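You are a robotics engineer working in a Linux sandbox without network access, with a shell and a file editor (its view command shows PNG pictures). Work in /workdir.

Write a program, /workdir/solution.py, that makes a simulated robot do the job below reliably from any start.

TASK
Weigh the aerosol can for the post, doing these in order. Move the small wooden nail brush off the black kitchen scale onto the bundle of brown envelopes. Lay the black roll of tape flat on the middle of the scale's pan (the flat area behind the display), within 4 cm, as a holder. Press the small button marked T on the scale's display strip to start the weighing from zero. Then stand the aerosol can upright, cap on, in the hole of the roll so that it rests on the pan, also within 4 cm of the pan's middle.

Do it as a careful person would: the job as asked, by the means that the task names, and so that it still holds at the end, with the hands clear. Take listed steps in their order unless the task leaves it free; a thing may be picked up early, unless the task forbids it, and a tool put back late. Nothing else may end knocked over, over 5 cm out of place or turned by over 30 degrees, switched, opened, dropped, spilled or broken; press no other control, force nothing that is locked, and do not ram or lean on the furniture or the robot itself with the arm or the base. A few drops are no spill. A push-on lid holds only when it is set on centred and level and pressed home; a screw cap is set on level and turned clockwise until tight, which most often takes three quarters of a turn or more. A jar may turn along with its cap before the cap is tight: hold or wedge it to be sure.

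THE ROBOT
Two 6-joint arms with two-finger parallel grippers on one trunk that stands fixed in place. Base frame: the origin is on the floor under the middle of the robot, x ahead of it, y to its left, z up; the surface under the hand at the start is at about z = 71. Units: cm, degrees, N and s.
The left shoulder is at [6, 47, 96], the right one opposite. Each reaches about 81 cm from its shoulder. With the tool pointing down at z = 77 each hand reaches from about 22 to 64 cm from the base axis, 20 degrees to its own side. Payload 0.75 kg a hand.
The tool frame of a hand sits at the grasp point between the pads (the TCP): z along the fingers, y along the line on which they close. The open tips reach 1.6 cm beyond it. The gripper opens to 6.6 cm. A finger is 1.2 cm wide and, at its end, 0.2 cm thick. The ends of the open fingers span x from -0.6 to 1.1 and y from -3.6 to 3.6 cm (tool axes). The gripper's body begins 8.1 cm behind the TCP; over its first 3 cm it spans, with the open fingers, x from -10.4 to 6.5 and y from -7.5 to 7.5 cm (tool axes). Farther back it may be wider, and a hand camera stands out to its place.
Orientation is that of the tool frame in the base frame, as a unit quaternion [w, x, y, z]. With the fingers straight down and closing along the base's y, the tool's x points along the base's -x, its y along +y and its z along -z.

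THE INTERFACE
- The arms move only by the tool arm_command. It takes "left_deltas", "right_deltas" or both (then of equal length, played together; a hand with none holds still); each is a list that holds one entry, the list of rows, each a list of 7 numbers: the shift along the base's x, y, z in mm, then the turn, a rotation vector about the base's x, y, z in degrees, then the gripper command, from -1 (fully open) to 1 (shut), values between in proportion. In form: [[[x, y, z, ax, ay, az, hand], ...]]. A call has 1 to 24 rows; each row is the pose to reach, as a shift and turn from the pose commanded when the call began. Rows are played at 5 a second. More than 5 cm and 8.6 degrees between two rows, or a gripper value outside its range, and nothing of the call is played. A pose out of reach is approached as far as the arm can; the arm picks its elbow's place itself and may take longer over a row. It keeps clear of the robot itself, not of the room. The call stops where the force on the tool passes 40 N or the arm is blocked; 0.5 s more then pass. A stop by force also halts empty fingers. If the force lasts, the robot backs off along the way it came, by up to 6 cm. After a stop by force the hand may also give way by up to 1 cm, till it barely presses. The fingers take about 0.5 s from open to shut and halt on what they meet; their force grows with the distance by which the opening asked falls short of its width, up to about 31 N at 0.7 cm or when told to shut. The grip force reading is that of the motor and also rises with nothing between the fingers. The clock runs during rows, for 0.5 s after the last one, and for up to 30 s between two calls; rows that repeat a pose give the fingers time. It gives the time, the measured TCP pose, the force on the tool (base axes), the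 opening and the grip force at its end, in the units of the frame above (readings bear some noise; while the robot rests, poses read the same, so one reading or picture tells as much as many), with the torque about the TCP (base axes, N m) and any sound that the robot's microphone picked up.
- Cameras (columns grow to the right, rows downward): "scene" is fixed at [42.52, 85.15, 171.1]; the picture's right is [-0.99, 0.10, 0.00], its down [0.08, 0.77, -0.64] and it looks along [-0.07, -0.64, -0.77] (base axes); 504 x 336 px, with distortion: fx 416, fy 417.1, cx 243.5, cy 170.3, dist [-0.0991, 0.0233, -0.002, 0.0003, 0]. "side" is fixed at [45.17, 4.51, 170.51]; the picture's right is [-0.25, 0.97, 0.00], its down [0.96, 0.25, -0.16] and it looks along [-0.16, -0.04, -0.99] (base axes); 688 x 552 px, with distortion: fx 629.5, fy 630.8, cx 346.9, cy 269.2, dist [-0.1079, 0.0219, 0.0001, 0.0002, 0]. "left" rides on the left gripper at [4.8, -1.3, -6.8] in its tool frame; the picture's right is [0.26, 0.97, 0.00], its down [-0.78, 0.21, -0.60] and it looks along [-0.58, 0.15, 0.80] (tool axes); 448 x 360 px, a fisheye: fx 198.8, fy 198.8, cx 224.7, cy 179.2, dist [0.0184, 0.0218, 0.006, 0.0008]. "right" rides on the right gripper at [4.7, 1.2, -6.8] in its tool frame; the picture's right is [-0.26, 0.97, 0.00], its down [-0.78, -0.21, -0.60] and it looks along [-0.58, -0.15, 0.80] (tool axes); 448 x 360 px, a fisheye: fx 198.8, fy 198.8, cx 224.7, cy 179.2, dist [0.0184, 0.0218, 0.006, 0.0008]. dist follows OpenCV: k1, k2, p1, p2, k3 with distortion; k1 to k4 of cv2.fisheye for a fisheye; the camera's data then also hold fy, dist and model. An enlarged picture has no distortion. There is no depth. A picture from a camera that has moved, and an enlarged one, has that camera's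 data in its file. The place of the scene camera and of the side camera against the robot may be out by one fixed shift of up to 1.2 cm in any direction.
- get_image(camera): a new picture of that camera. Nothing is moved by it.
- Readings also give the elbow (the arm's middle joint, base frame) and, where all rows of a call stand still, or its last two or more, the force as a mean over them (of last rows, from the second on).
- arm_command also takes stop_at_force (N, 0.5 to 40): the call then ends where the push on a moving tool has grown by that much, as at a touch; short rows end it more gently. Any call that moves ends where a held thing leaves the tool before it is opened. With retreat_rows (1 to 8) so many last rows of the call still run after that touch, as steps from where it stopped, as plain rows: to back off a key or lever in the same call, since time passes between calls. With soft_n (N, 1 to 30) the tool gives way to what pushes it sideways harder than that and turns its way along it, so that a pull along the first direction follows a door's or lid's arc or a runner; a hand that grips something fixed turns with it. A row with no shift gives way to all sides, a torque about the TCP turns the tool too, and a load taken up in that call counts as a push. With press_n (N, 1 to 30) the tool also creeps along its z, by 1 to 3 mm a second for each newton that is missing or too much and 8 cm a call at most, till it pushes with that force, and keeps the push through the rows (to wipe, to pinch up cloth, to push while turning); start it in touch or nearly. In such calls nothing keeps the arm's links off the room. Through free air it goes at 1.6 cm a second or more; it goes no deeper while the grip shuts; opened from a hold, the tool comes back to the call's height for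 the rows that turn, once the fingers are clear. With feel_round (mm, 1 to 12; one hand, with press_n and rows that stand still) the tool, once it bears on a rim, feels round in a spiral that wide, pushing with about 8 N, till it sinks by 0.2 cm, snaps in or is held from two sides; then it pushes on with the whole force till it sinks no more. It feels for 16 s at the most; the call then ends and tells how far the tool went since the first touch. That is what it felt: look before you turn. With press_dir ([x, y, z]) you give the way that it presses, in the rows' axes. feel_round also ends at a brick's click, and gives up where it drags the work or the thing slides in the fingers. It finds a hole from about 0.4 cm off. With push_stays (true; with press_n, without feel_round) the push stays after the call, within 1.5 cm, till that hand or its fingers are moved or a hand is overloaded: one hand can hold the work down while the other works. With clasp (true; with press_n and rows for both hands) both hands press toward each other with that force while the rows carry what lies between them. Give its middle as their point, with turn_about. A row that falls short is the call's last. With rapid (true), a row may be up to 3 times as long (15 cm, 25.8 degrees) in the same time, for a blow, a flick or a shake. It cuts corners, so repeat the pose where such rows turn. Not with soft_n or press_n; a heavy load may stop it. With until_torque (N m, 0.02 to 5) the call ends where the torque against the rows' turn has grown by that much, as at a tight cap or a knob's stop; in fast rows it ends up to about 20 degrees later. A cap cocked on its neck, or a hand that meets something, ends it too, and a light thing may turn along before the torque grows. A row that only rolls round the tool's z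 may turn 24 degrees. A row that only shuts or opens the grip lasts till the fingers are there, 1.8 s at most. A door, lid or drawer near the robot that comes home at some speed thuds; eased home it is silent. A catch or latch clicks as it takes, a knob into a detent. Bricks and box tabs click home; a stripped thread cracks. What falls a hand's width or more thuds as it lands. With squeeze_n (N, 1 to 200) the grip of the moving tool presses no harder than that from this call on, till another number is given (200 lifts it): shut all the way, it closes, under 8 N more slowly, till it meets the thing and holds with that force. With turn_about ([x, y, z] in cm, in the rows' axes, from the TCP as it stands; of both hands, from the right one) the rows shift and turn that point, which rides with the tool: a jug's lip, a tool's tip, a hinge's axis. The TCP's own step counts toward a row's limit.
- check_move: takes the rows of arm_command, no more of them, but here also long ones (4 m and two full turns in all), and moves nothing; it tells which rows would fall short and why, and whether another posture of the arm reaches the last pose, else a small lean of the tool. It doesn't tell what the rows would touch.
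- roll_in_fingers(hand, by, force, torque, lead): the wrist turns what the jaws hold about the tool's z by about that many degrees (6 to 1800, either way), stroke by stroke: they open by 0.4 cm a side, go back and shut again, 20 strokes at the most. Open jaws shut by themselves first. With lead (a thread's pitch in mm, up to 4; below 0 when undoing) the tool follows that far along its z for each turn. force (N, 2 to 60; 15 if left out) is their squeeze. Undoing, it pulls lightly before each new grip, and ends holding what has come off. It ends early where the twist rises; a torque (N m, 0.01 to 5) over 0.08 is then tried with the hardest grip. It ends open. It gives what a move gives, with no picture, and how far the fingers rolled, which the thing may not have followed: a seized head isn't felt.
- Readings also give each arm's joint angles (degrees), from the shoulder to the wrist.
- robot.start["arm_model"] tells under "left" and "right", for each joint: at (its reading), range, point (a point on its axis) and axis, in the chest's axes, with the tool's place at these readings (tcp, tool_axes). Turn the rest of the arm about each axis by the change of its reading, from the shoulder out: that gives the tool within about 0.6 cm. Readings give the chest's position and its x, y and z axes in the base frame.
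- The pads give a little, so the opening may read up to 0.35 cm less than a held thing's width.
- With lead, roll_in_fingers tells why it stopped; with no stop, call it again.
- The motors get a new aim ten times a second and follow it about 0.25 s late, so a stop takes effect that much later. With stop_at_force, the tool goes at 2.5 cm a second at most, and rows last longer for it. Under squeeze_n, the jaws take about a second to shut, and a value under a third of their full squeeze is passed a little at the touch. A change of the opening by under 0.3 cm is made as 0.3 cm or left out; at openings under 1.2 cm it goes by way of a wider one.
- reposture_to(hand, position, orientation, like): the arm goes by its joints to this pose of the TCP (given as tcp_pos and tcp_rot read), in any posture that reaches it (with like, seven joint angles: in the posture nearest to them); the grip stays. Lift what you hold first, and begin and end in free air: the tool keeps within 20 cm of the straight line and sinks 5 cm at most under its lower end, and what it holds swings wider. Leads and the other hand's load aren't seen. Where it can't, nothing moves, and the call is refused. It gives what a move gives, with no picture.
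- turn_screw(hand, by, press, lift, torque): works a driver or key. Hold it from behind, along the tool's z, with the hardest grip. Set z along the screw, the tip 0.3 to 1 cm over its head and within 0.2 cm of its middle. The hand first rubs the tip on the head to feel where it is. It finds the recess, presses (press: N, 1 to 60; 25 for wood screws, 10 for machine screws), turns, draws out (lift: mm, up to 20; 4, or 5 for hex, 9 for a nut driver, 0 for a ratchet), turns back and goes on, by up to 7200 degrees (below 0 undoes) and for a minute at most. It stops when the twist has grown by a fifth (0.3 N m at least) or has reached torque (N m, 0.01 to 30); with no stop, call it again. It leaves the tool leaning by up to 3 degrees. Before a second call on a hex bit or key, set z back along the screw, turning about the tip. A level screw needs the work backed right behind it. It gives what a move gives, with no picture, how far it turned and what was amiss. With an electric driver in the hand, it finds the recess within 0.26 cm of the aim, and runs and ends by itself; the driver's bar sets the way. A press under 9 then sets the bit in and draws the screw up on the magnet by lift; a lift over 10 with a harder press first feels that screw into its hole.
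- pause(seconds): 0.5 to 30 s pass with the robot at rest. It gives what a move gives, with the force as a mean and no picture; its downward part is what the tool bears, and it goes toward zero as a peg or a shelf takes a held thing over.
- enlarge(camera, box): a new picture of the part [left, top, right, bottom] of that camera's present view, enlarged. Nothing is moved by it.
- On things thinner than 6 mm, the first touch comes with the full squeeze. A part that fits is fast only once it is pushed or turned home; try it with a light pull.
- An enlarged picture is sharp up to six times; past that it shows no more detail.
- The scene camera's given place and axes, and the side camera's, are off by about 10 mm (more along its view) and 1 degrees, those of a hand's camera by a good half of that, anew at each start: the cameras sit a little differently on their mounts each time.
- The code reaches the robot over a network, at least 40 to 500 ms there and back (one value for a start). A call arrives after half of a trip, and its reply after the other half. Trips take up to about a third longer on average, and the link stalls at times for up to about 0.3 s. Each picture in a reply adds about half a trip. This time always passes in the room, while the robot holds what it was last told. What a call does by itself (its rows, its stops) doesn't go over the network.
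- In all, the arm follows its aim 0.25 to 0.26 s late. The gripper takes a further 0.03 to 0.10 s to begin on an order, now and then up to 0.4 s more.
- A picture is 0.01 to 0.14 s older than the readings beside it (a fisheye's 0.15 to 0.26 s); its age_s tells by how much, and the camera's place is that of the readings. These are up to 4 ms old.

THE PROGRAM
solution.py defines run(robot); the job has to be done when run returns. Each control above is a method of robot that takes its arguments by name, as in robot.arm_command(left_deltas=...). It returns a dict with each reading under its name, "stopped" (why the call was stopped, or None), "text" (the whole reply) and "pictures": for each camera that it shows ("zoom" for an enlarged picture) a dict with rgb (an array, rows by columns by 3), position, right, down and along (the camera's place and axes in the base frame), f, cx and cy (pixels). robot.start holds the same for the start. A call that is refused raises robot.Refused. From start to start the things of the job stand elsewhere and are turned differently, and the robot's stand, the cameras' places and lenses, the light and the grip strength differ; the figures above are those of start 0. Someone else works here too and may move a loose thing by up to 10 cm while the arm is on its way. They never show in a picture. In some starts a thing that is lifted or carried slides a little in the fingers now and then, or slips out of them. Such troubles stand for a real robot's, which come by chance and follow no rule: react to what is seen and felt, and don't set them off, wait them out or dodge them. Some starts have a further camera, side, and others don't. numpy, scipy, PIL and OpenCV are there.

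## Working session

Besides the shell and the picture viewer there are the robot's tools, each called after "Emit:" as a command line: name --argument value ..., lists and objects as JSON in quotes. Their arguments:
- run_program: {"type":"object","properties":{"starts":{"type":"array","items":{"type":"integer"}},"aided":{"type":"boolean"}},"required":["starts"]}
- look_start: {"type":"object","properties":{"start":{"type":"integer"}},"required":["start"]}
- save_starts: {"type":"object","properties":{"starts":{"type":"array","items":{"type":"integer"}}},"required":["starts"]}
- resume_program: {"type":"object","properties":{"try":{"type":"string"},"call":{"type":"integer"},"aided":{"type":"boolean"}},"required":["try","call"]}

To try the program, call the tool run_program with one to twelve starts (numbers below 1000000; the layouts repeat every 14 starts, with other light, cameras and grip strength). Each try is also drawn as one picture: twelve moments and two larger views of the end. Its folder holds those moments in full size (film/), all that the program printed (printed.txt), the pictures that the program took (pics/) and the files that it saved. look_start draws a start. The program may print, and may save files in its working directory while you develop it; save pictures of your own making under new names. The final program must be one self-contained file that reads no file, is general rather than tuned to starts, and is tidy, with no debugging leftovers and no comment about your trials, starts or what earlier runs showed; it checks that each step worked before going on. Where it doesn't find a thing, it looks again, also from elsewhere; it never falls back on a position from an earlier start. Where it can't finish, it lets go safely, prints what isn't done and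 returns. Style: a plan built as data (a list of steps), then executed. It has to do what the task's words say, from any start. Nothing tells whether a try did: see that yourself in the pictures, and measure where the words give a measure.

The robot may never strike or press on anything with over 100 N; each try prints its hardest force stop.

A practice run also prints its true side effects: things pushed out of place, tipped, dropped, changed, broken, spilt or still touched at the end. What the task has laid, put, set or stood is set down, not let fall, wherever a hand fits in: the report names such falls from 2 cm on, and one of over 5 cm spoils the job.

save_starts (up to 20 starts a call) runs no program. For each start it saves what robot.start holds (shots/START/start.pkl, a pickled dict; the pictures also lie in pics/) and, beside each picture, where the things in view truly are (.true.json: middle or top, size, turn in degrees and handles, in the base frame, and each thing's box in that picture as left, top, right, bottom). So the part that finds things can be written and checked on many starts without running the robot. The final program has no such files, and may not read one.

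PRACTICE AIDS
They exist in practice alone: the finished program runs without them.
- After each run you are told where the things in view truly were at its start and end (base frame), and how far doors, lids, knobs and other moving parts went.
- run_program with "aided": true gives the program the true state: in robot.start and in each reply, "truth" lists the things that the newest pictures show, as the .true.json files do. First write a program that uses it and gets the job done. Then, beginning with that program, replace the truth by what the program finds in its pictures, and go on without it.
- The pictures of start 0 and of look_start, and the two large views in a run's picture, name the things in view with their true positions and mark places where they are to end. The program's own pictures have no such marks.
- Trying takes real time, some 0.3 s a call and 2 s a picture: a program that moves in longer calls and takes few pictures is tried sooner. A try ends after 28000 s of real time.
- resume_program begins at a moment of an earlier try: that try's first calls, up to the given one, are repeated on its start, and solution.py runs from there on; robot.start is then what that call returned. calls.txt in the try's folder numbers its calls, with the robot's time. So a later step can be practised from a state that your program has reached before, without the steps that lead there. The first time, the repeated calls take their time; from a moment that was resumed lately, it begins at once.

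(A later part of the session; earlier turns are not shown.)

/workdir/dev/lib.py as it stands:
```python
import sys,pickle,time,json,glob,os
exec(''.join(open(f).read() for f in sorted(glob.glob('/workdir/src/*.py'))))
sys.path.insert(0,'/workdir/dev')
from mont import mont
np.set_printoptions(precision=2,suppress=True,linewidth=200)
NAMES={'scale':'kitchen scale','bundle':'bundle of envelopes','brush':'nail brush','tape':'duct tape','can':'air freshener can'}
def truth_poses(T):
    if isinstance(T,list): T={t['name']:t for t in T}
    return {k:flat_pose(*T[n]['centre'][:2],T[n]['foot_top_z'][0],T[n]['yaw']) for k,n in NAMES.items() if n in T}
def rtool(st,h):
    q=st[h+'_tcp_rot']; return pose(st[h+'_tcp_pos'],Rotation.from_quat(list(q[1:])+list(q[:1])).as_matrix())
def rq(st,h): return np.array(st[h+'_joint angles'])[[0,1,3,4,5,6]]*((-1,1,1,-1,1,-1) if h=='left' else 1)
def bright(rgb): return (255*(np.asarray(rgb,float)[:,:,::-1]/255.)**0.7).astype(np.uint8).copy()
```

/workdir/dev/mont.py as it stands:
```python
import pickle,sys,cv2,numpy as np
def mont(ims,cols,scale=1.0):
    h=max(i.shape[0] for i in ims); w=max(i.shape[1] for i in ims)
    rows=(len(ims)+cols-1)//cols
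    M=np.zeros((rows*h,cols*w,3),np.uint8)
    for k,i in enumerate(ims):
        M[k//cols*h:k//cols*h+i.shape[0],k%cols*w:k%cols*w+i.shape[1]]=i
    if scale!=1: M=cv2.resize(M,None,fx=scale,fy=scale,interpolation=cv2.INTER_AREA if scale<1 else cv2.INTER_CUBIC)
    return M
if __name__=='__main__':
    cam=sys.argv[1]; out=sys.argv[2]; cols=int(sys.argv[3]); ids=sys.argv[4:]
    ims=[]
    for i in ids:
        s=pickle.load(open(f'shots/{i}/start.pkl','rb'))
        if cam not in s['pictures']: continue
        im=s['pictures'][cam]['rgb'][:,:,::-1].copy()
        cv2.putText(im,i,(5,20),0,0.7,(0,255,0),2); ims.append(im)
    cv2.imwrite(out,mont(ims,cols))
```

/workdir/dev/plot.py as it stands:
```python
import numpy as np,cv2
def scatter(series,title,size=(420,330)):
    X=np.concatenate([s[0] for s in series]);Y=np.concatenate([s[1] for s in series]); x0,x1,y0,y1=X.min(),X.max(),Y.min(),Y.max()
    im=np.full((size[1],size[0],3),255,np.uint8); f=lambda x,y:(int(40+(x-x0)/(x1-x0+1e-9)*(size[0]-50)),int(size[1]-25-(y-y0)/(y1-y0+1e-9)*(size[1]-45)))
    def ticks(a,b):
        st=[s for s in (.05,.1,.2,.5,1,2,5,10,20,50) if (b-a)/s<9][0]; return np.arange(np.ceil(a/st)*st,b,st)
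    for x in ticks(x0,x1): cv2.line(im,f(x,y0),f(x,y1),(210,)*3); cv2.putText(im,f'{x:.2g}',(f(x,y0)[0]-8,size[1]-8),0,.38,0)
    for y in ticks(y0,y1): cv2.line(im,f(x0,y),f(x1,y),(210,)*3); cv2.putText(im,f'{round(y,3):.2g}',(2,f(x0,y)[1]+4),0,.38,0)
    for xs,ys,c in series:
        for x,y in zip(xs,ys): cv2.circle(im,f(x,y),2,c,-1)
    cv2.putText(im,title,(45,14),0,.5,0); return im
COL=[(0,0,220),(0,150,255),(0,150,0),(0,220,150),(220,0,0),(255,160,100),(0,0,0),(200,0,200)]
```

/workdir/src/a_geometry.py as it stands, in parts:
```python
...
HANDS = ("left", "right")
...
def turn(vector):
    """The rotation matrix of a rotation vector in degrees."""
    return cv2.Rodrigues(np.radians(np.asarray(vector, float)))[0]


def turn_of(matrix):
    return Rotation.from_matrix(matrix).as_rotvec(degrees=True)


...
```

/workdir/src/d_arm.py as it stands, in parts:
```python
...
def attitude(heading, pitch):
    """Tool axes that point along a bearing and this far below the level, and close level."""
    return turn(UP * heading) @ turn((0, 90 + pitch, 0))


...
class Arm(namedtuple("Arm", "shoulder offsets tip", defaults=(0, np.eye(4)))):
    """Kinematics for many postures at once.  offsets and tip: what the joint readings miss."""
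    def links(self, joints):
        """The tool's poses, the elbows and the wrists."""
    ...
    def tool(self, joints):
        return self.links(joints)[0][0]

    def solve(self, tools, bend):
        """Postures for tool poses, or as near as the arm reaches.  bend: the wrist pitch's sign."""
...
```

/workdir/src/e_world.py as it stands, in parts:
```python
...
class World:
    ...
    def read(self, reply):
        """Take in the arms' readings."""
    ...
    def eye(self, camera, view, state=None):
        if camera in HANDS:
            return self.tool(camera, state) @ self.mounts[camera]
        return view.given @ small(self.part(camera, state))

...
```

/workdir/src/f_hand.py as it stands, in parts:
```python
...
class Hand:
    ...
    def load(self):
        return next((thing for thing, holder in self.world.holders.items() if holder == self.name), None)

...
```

View /workdir/view/a.png

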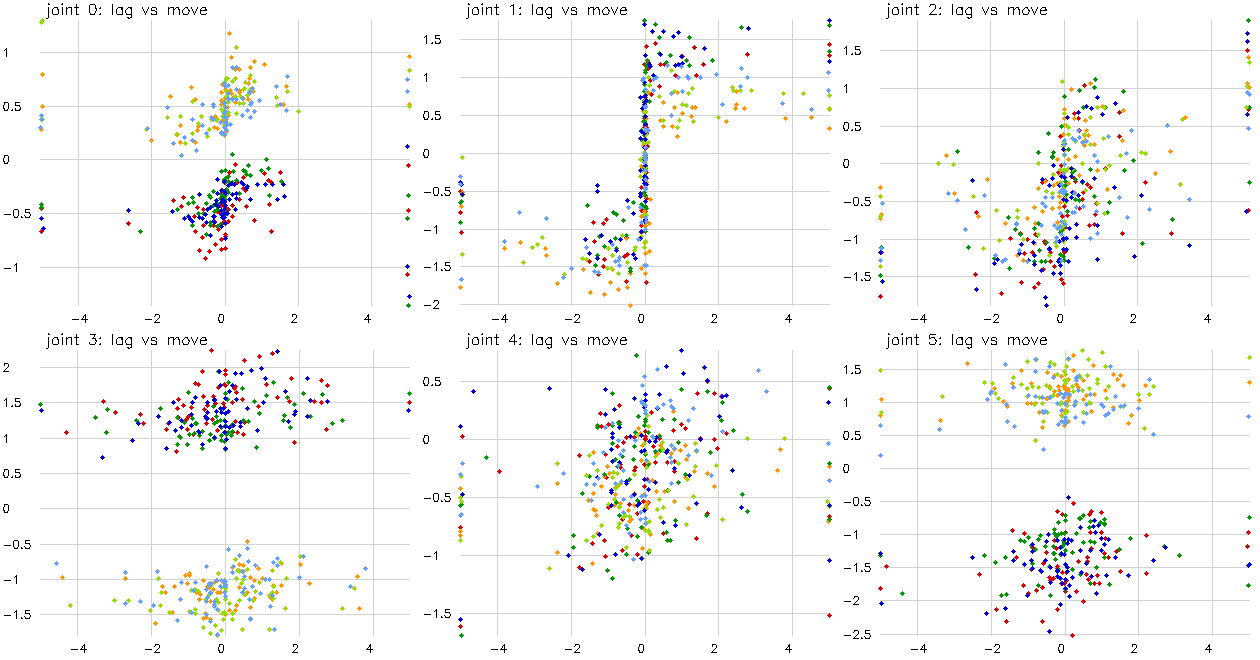

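```bash
cd /workdir; cat > dev/t_p2.py <<'E'
exec(open('dev/lib.py').read())
from plot import *
from scipy.optimize import least_squares
S=[[] for j in range(9)]; k=0; ALL=[]
for s in (0,14,7):
    D=pickle.load(open(f'runs/006_start{s}/fr.pkl','rb'))
    for h in HANDS:
        E=[d for d in D if d['h']==h]; a=Arm(np.array([6,47 if h=='left' else -47,96.]))
        C=a.links(np.array([d['c'] for d in E]))[0]; Q=np.array([d['q'] for d in E]); MV=Q-np.array([d['q0'] for d in E]); near=np.array([d['tag']=='near' for d in E])
        def lags(p):
            T=C.copy(); T[:,:3,3]+=p[:3]; T[:,:3,:3]=T[:,:3,:3]@turn(p[3:6]); return a.solve(T,1)-Q
        m=(np.abs(MV)>.35)&near[:,None]
        r=least_squares(lambda p:((lags(p)-np.sign(MV)*p[6:12]))[m],np.zeros(12),loss='soft_l1',f_scale=.2)
        L=lags(r.x); print(s,h,'off',r.x[:6],'play',r.x[6:],'res',[round(float(np.std((L-np.sign(MV)*r.x[6:])[m[:,j],j])),2) for j in range(6)],'first R',turn_of(a.tool(E[0]['c0'])[:3,:3].T@attitude(0,90)))
        for j in range(6): S[j].append((np.clip(MV[:,j],-5,5)+np.random.normal(0,.02,len(MV)),L[:,j],COL[k]))
        for j in range(3):
            tau=[]
            for d in E:
                q=d['q']; J=(a.tool(q+.01*np.eye(6)[j])[:3,3]-a.tool(q)[:3,3])/np.radians(.01)/100; tau.append(-J@d['F'])
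            S[6+j].append((np.array(tau),L[:,j],COL[k]))
        k+=1; ALL.append((s,h,E,L,MV))
pickle.dump(ALL,open('dev/fr.pkl','wb'))
cv2.imwrite('view/a.png',mont([scatter(S[j],f'joint {j%6}: lag vs '+('move' if j<6 else 'tau')) for j in range(9)],3))
E
python3 dev/t_p2.py
```

```text
0 left off [-0.3   0.3  -0.13  0.82  0.73 -0.06] play [0.14 1.21 0.42 0.11 0.15 0.18] res [0.15, 0.27, 0.43, 0.18, 0.31, 0.28] first R [ 0.61 -0.34 -0.1 ]
0 right off [-0.   -0.21 -0.31 -0.88  0.5   0.1 ] play [0.17 1.04 0.52 0.08 0.16 0.05] res [0.11, 0.23, 0.45, 0.17, 0.26, 0.22] first R [-0.52 -0.61  0.1 ]
14 left off [-0.23  0.1   0.17  0.77  0.32  0.11] play [0.17 1.26 0.48 0.12 0.08 0.13] res [0.14, 0.25, 0.48, 0.18, 0.31, 0.25] first R [ 0.58 -0.55 -0.1 ]
14 right off [-0.11 -0.19 -0.21 -0.98  0.44 -0.01] play [0.16 1.05 0.41 0.1  0.13 0.04] res [0.11, 0.2, 0.48, 0.16, 0.29, 0.23] first R [-0.53 -0.6  -0.  ]
7 left off [-0.26  0.15  0.2   0.87  0.24  0.08] play [0.13 1.03 0.53 0.15 0.15 0.13] res [0.11, 0.32, 0.44, 0.24, 0.31, 0.26] first R [ 0.66 -0.62 -0.11]
7 right off [-0.1  -0.14 -0.11 -0.84  0.12  0.04] play [ 0.14  1.08  0.41  0.08  0.21 -0.04] res [0.13, 0.25, 0.46, 0.19, 0.25, 0.22] first R [-0.36 -0.6   0.1 ]
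```

View /workdir/view/a.png

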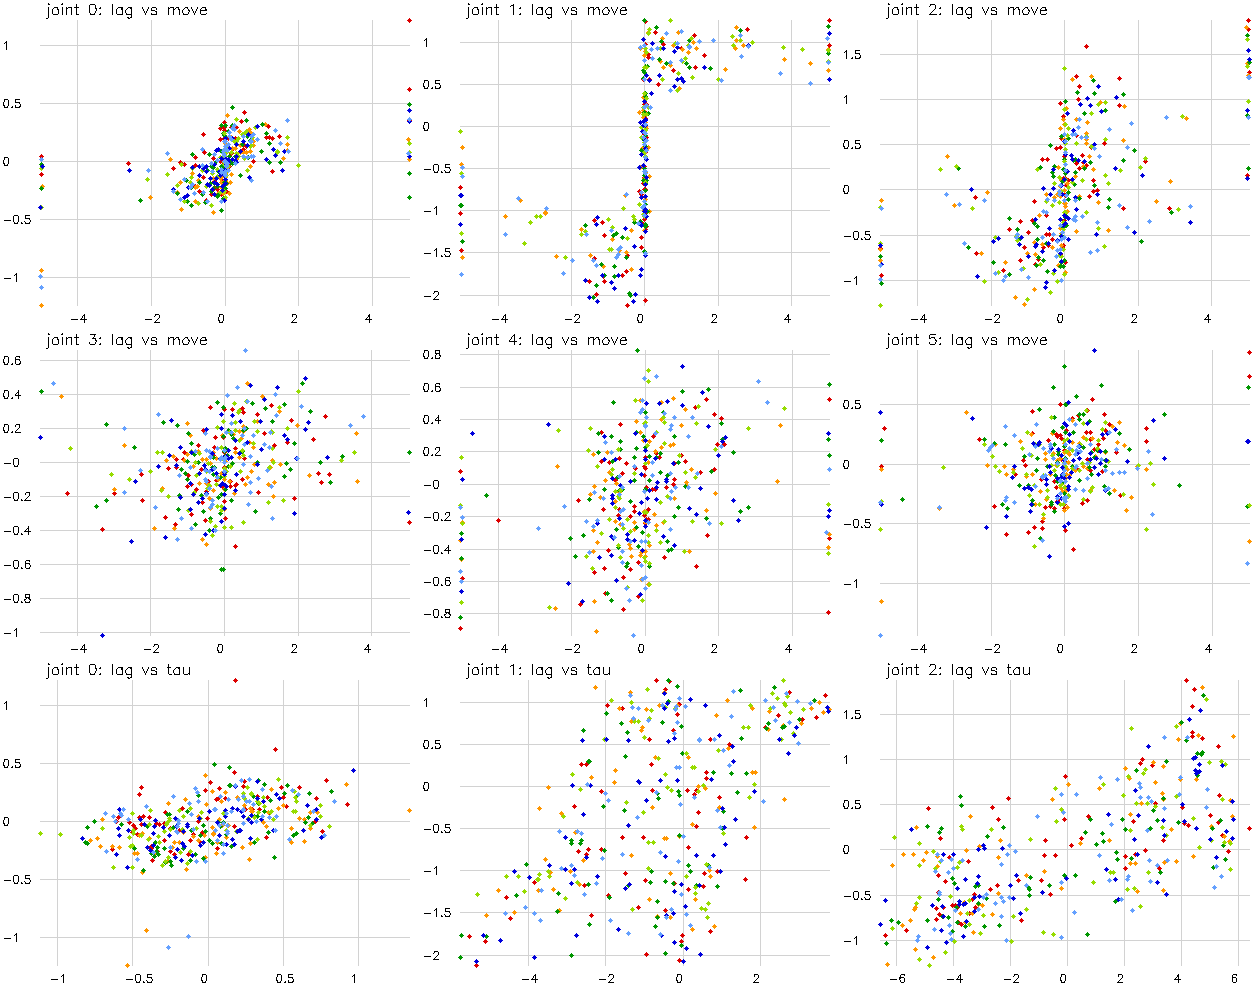

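```bash
cd /workdir; cat > dev/t_p3.py <<'E'
exec(open('dev/lib.py').read())
from plot import *
ALL=pickle.load(open('dev/fr.pkl','rb')); S=[[] for j in range(6)]
for k,(s,h,E,L,MV) in enumerate(ALL):
    a=Arm(np.array([6,47 if h=='left' else -47,96.]))
    for j in range(3):
        tau=np.array([-(a.links(d['q']+.01*np.eye(6)[j])[2][0]-a.links(d['q'])[2][0])/np.radians(.01)/100@d['F'] for d in E])
        S[j].append((tau,L[:,j],COL[k])); S[3+j].append((np.clip(MV[:,j],-5,5),tau,COL[k]))
cv2.imwrite('view/a.png',mont([scatter(S[j],f'joint {j%3}: '+('lag vs tau' if j<3 else 'tau vs move')) for j in range(6)],3))
s,h,E,L,MV=ALL[1]
for d,l,m in list(zip(E,L,MV))[17:34]: print(d['tag'],'cmd',(d['c']-d['c0']).round(1),'mv',m.round(1),'lag',l.round(1))
E
python3 dev/t_p3.py
```

```text
far cmd [ 16.9  28.9 -18.5   0.4 -12.1  -0.9] mv [ 16.9  28.2 -17.2   0.6 -11.9  -0.9] lag [ 0.   0.9 -0.7 -0.1 -0.5 -0.1]
near cmd [ 0.5  1.1 -1.8 -0.4 -0.6  0.2] mv [ 0.4  0.9 -1.3 -0.5 -1.1  0.1] lag [ 0.1  1.1 -1.2  0.   0.   0. ]
near cmd [-1.7  0.9  2.3  0.8 -0.8 -0.2] mv [-1.3  1.2  0.8  0.7 -0.4  0. ] lag [-0.3  0.9  0.2  0.1 -0.4 -0.2]
near cmd [ 2.1 -4.5  0.   0.3  0.6  0.8] mv [ 1.7 -2.7  0.4  0.4 -0.2  0.6] lag [ 0.1 -1.  -0.1  0.   0.4 -0. ]
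near cmd [-1.2  4.5  0.3 -0.5  3.2  0. ] mv [-0.8  2.5  0.1 -0.6  3.6  0.1] lag [-0.2  1.   0.1  0.   0.   0. ]
near cmd [ 1.1 -3.9 -1.6  0.6 -1.3 -0.9] mv [ 0.8 -1.7 -0.8  0.5 -1.2 -0.7] lag [ 0.1 -1.2 -0.7  0.2 -0.1 -0.2]
near cmd [-0.4  0.2  1.2 -2.  -0.7 -0.4] mv [-0.1  0.   0.3 -1.4 -0.7 -0.9] lag [-0.1 -1.   0.2 -0.4 -0.1  0.3]
near cmd [-1.   1.8  2.2  0.1 -1.1  1.6] mv [-0.8 -0.1  2.5 -0.3 -1.4  1.6] lag [-0.3  0.9 -0.1  0.1  0.2  0.2]
near cmd [ 0.2  2.7 -2.2  1.1  1.2  0.7] mv [ 0.   2.5 -1.1  0.9  0.8  0.8] lag [-0.2  1.2 -1.3  0.2  0.5  0.1]
near cmd [ 0.8 -2.   0.  -1.7 -1.5 -0.3] mv [ 0.5  0.  -0.6 -1.4 -0.7  0. ] lag [ 0.1 -0.9 -0.6  0.  -0.3 -0.2]
near cmd [-0.2 -0.4  0.1  1.3  1.3 -1.9] mv [ 0.  -0.1 -0.1  1.3  0.8 -2.1] lag [-0.1 -1.2 -0.4 -0.   0.2 -0. ]
near cmd [-0.2 -1.  -0.6  0.5 -0.4  0.8] mv [-0.1 -0.7 -0.7  0.6  0.   0.5] lag [-0.1 -1.5 -0.3 -0.1 -0.2  0.2]
near cmd [ 0.   0.9  1.1 -1.  -0.8 -0. ] mv [ 0.  -0.1  0.5 -0.6 -1.   0.1] lag [-0.1 -0.5  0.3 -0.5  0.1  0.1]
near cmd [ 0.2  1.3 -0.4  1.2  0.4  0.1] mv [0.  0.  0.1 0.5 0.3 0.1] lag [ 0.   0.8 -0.2  0.2  0.2  0.1]
near cmd [-0.1 -2.5 -1.2 -0.5  0.7 -1.8] mv [ 0.  -0.4 -0.8 -0.2  0.7 -1.9] lag [-0.  -1.2 -0.6 -0.1  0.2  0.2]
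rest cmd [0. 0. 0. 0. 0. 0.] mv [ 0.   0.  -0.1  0.   0.1  0. ] lag [-0.  -1.2 -0.5 -0.1  0.1  0.2]
far cmd [-5.9  5.8 -6.1  3.4 -8.1 -1.3] mv [-5.7  3.8 -5.9  3.6 -7.5 -1.4] lag [-0.2  0.8 -0.8 -0.1 -0.3 -0. ]
```

View /workdir/view/a.png

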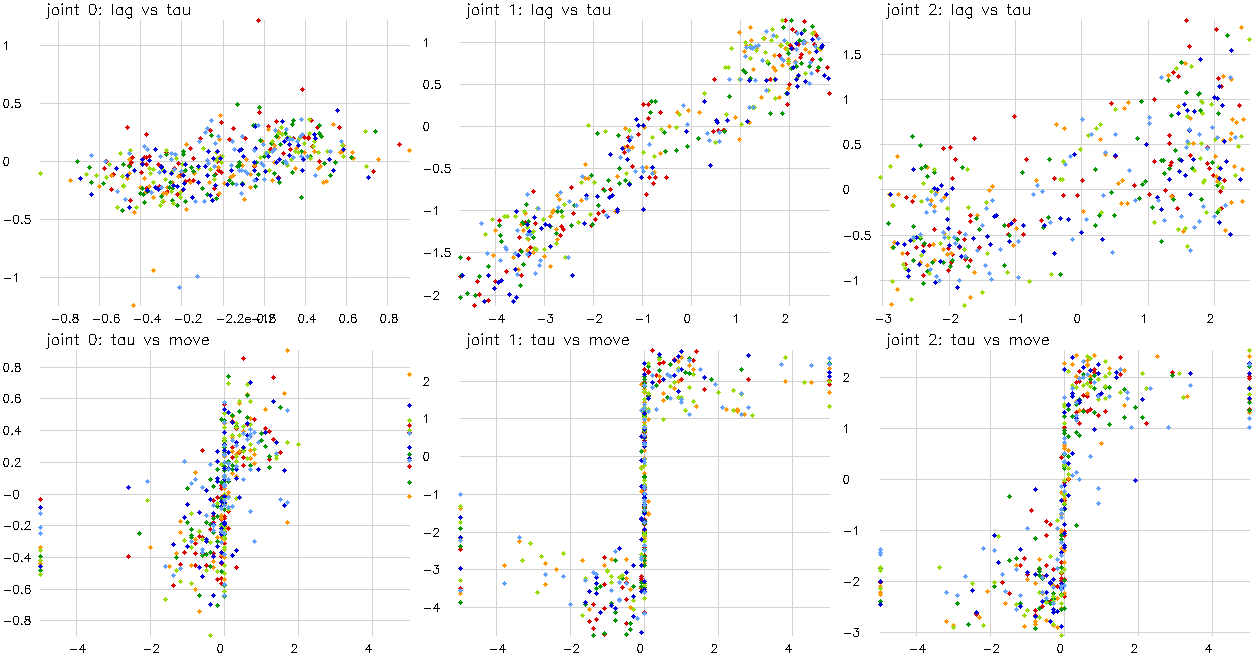

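```bash
cd /workdir; cat mk.sh; wc -l src/*.py dev/*.py; cat src/a_geometry.py src/b_shapes.py
```

```text
#!/bin/bash
# ./mk.sh dev -> with logging wrapper ; ./mk.sh -> final
cd /workdir
cat src/*.py | sed -e :a -e '/^\n*$/{$d;N;ba' -e '}' > solution.py
if [ "$1" = dev ]; then printf '\n\n' >> solution.py; cat dev/wrap.py $2 >> solution.py; fi
python3 -m py_compile solution.py && wc -l solution.py
    88 src/a_geometry.py
   137 src/b_shapes.py
   191 src/c_vision.py
   128 src/d_arm.py
   223 src/e_world.py
   180 src/f_hand.py
   277 src/g_job.py
    47 dev/base0.py
    23 dev/e1.py
    38 dev/e2.py
    40 dev/e3.py
    41 dev/fake.py
     8 dev/lay.py
    13 dev/lib.py
     8 dev/ml.py
    18 dev/mont.py
    20 dev/p1.py
    12 dev/plot.py
    19 dev/rect.py
    22 dev/rect2.py
    10 dev/summ.py
    18 dev/t_a.py
    28 dev/t_err.py
    26 dev/t_err2.py
    22 dev/t_err3.py
    15 dev/t_f.py
    28 dev/t_f2.py
    66 dev/t_f3.py
    27 dev/t_fr.py
    12 dev/t_p1.py
    23 dev/t_p2.py
    11 dev/t_p3.py
     8 dev/t_pl.py
    21 dev/t_w.py
     9 dev/t_w2.py
    67 dev/wrap.py
  1924 total
"""Weigh the aerosol can: clear the scale, lay the tape roll on it, tare, stand the can in the roll.

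The things are found by fitting edge models of them to the pictures.  One filter holds their
places together with the errors of the cameras and of the arms, so that every move is aimed
at what was last seen.  Units: cm, degrees, N; poses are 4 x 4 matrices in the base frame.
"""
import math
from collections import namedtuple

import cv2
import numpy as np
from scipy.spatial.transform import Rotation

TABLE = 71.0
UP = np.array([0.0, 0.0, 1.0])
HANDS = ("left", "right")


# ---------------------------------------------------------------- geometry

def unit(v):
    v = np.asarray(v, float)
    return v / (np.linalg.norm(v, axis=-1, keepdims=True) + 1e-12)


def turn(vector):
    """The rotation matrix of a rotation vector in degrees."""
    return cv2.Rodrigues(np.radians(np.asarray(vector, float)))[0]


def turn_of(matrix):
    return Rotation.from_matrix(matrix).as_rotvec(degrees=True)


def pose(place=(0, 0, 0), axes=np.eye(3)):
    result = np.eye(4)
    result[:3, :3], result[:3, 3] = axes, place
    return result


def flat_pose(x, y, z, yaw):
    return pose((x, y, z), turn(UP * yaw))


def moved(frame, shift=(0, 0, 0), twist=(0, 0, 0)):
    """The frame shifted, and turned about its own origin, along the base's axes."""
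    return pose(frame[:3, 3] + shift, turn(twist) @ frame[:3, :3])


def small(error):
    """The pose of a shift and a rotation vector."""
    return pose(error[:3], turn(error[3:]))


def inverse(frame):
    return pose(-frame[:3, 3] @ frame[:3, :3], frame[:3, :3].T)


def to_base(frame, points):
    return np.asarray(points, float) @ frame[:3, :3].T + frame[:3, 3]


def to_local(frame, points):
    return (np.asarray(points, float) - frame[:3, 3]) @ frame[:3, :3]


def bearing(vector):
    return math.degrees(math.atan2(vector[1], vector[0]))


def level(angle):
    """The horizontal unit vector with this bearing."""
    return np.array([math.cos(math.radians(angle)), math.sin(math.radians(angle)), 0.0])


def between(a, b):
    return math.degrees(math.acos(np.clip(unit(a) @ unit(b), -1, 1)))


def apart(a, b):
    """The horizontal distance of two points."""
    return math.hypot(a[0] - b[0], a[1] - b[1])


def wrap(angle, period=360):
    return (angle + period / 2) % period - period / 2


# ---------------------------------------------------------------- what the things look like
# A thing's frame sits in the middle of its foot.  An outline is a set of points on edges, each
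# with the edge's direction, the way out of the surface that it bounds, and the picture channel
# that drops along that way (SHADE: the brightness steps either way).

BRIGHT, WARM, YELLOW, BLUE, SHADE = range(5)
Outline = namedtuple("Outline", "points along out channel weight")

SCALE_TOP, PAN, BUTTON, DISPLAY = 1.8, (0.0, 1.8, 1.8), (5.5, -8.5, 2.1), (0.0, -8.48, 1.8)
BRUSH_TOP, BRUSH_WIDTH = 3.4, 3.6
BUNDLE_TOP = 1.4
TAPE_TOP, TAPE_HOLE, TAPE_CORE, TAPE_RIM = 4.8, 3.8, 4.1, 5.75
CAN_RADIUS, CAN_TOP, CAP_FOOT = 2.85, 21.6, 16.5


def border(half_x, half_y, corner, pitch):
    """Points round a rounded rectangle, and the outward normals there."""
    points, normals = [], []
    for k in range(4):
        out, side = level(90 * k), level(90 * k + 90)
        reach, span = (half_x, half_y - corner) if k % 2 == 0 else (half_y, half_x - corner)
        count = math.ceil(2 * span / pitch)
        for i in range(count):
            points.append(out * reach + side * span * ((2 * i + 1) / count - 1))
            normals.append(out)
        count = round(corner * math.pi / 2 / pitch)
        for i in range(count):
            normals.append(level(90 * (k + (i + 0.5) / count)))
            points.append(out * (reach - corner) + side * span + normals[-1] * corner)
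    return np.array(points), np.array(normals)


def circle(radius, count):
    return border(radius, radius, radius, 2 * math.pi * radius / count)


def edge(points, along, out, channel, weight=1.0):
    count = len(points)
    return Outline(points, np.broadcast_to(along, points.shape), np.broadcast_to(out, points.shape),
                   np.full(count, channel), np.full(count, weight))


def join(*parts):
    return Outline(*(np.concatenate(field) for field in zip(*parts)))


def select(outline, keep):
    return Outline(*(field[keep] for field in outline))


def flat_edge(ring, middle, channel, weight=1.0, sense=1):
    points, normals = ring
    return edge(points + middle, np.cross(UP, normals), sense * normals, channel, weight)


def block_edge(ring, low, high, eye, channel):
    """The silhouette of a block: its foot on the sides that face the eye, else its top."""
    points, normals = ring
    facing = ((eye - points) * normals).sum(1) > 0
    return flat_edge(ring, np.where(facing, low, high)[:, None] * UP, channel)


def band_edge(radius, height, eye, near, out, channel, weight=1.0):
    """The near or the far half of a circle round an upright cylinder."""
    points, normals = circle(radius, 28)
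    facing = (unit((eye - points) * (1, 1, 0)) * normals).sum(1)
    part = edge(points + UP * height, np.cross(UP, normals), out(normals), channel, weight)
    return select(part, facing > 0.3 if near else facing < -0.1)


def flank_edge(radius, low, high, count, eye, channel, weight=1.0):
    """The two straight silhouettes of an upright cylinder."""
    swing = math.degrees(math.acos(radius / max(apart(eye, (0, 0)), radius)))
    heights = np.linspace(low, high, count)[:, None] * UP
    normals = (level(bearing(eye) + swing), level(bearing(eye) - swing))
    return join(*(edge(heights + radius * normal, UP, normal, channel, weight) for normal in normals))


SCALE_OUTLINE = join(
    flat_edge(border(8.5, 11.0, 2.2, 1.5), UP * 1.7, SHADE, 0.5),
    flat_edge(border(3.0, 1.2, 0.0, 0.6), DISPLAY, BRIGHT),
    flat_edge(border(2.05, 0.3, 0.0, 0.7), (0.0, 9.1, SCALE_TOP), BRIGHT, 0.7),
    flat_edge(circle(0.3, 4), BUTTON, BRIGHT, 0.7))
TAPE_OUTLINE = join(
    flat_edge(circle(TAPE_CORE, 36), UP * TAPE_TOP, WARM),
    flat_edge(circle(TAPE_HOLE, 36), UP * TAPE_TOP, WARM, 0.7, -1),
    flat_edge(circle(TAPE_RIM, 36), UP * TAPE_TOP, SHADE, 0.5))
BRUSH_RING = border(4.7, 1.77, 1.3, 0.55)
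BUNDLE_RING = border(11.1, 5.6, 0.0, 1.2)


def can_outline(eye):
    return join(
        flank_edge(2.8, CAP_FOOT + 0.3, 20.6, 7, eye, YELLOW),
        flank_edge(CAN_RADIUS, 5.5, 15.0, 14, eye, SHADE),
        flank_edge(CAN_RADIUS, 0.8, 3.5, 4, eye, BLUE, 0.5),
        band_edge(2.6, CAN_TOP - 0.1, eye, eye[2] < CAN_TOP, lambda n: UP, YELLOW),
        band_edge(CAN_RADIUS, CAP_FOOT, eye, True, lambda n: -UP, YELLOW),
        band_edge(CAN_RADIUS, CAP_FOOT - 0.95, eye, True, lambda n: UP, BRIGHT),
        band_edge(CAN_RADIUS, 0.45, eye, True, lambda n: -UP, BLUE, 0.5))


# level: where most of the outline lies; period: the turn after which it looks the same (0: any);
# body: half its length, half its width, its height and the radius of its corners;
# plain: the share of its outline that a good picture shows.
Shape = namedtuple("Shape", "outline level period body plain")
SHAPES = {
    "scale": Shape(lambda eye: SCALE_OUTLINE, SCALE_TOP, 360, (8.5, 11.0, SCALE_TOP, 2.2), 0.65),
    "bundle": Shape(lambda eye: block_edge(BUNDLE_RING, 0.2, BUNDLE_TOP, eye, WARM),
                    1.0, 180, (11.2, 5.7, BUNDLE_TOP, 0.0), 0.9),
    "can": Shape(can_outline, 16.0, 0, (CAN_RADIUS, CAN_RADIUS, CAN_TOP, CAN_RADIUS), 0.78),
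    "tape": Shape(lambda eye: TAPE_OUTLINE, TAPE_TOP, 0, (TAPE_RIM, TAPE_RIM, TAPE_TOP, TAPE_RIM), 0.6),
    "brush": Shape(lambda eye: block_edge(BRUSH_RING, 1.6, BRUSH_TOP - 0.25, eye, WARM),
                   2.6, 180, (4.75, BRUSH_WIDTH / 2, BRUSH_TOP, 1.3), 0.85),
}


def beside(points, frame, body):
    """How far points lie outside a body's footprint (inside: below zero)."""
    half_x, half_y, _, corner = body
    x, y = np.moveaxis(np.abs(to_local(frame, points)[..., :2]) - (half_x, half_y) + corner, -1, 0)
    return np.hypot(np.maximum(x, 0), np.maximum(y, 0)) + np.minimum(np.maximum(x, y), 0) - corner


def outside(points, frame, body):
    """How far points lie outside a body (inside: below zero)."""
    side, over = beside(points, frame, body), np.abs(to_local(frame, points)[..., 2] - body[2] / 2) - body[2] / 2
    return np.hypot(np.maximum(side, 0), np.maximum(over, 0)) + np.minimum(np.maximum(side, over), 0)


BALLS = {       # x, y, z and radius of balls that fill the things to be carried
    "brush": np.array([(x, 0, 1.7, 1.8) for x in np.linspace(-3.2, 3.2, 4)]),
    "tape": np.array([(*level(angle)[:2] * 4.0, 2.2, 2.3) for angle in range(0, 360, 36)]),
    "can": np.array([(0, 0, z, 3.0) for z in np.linspace(2.7, 18.8, 8)]),
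}
```

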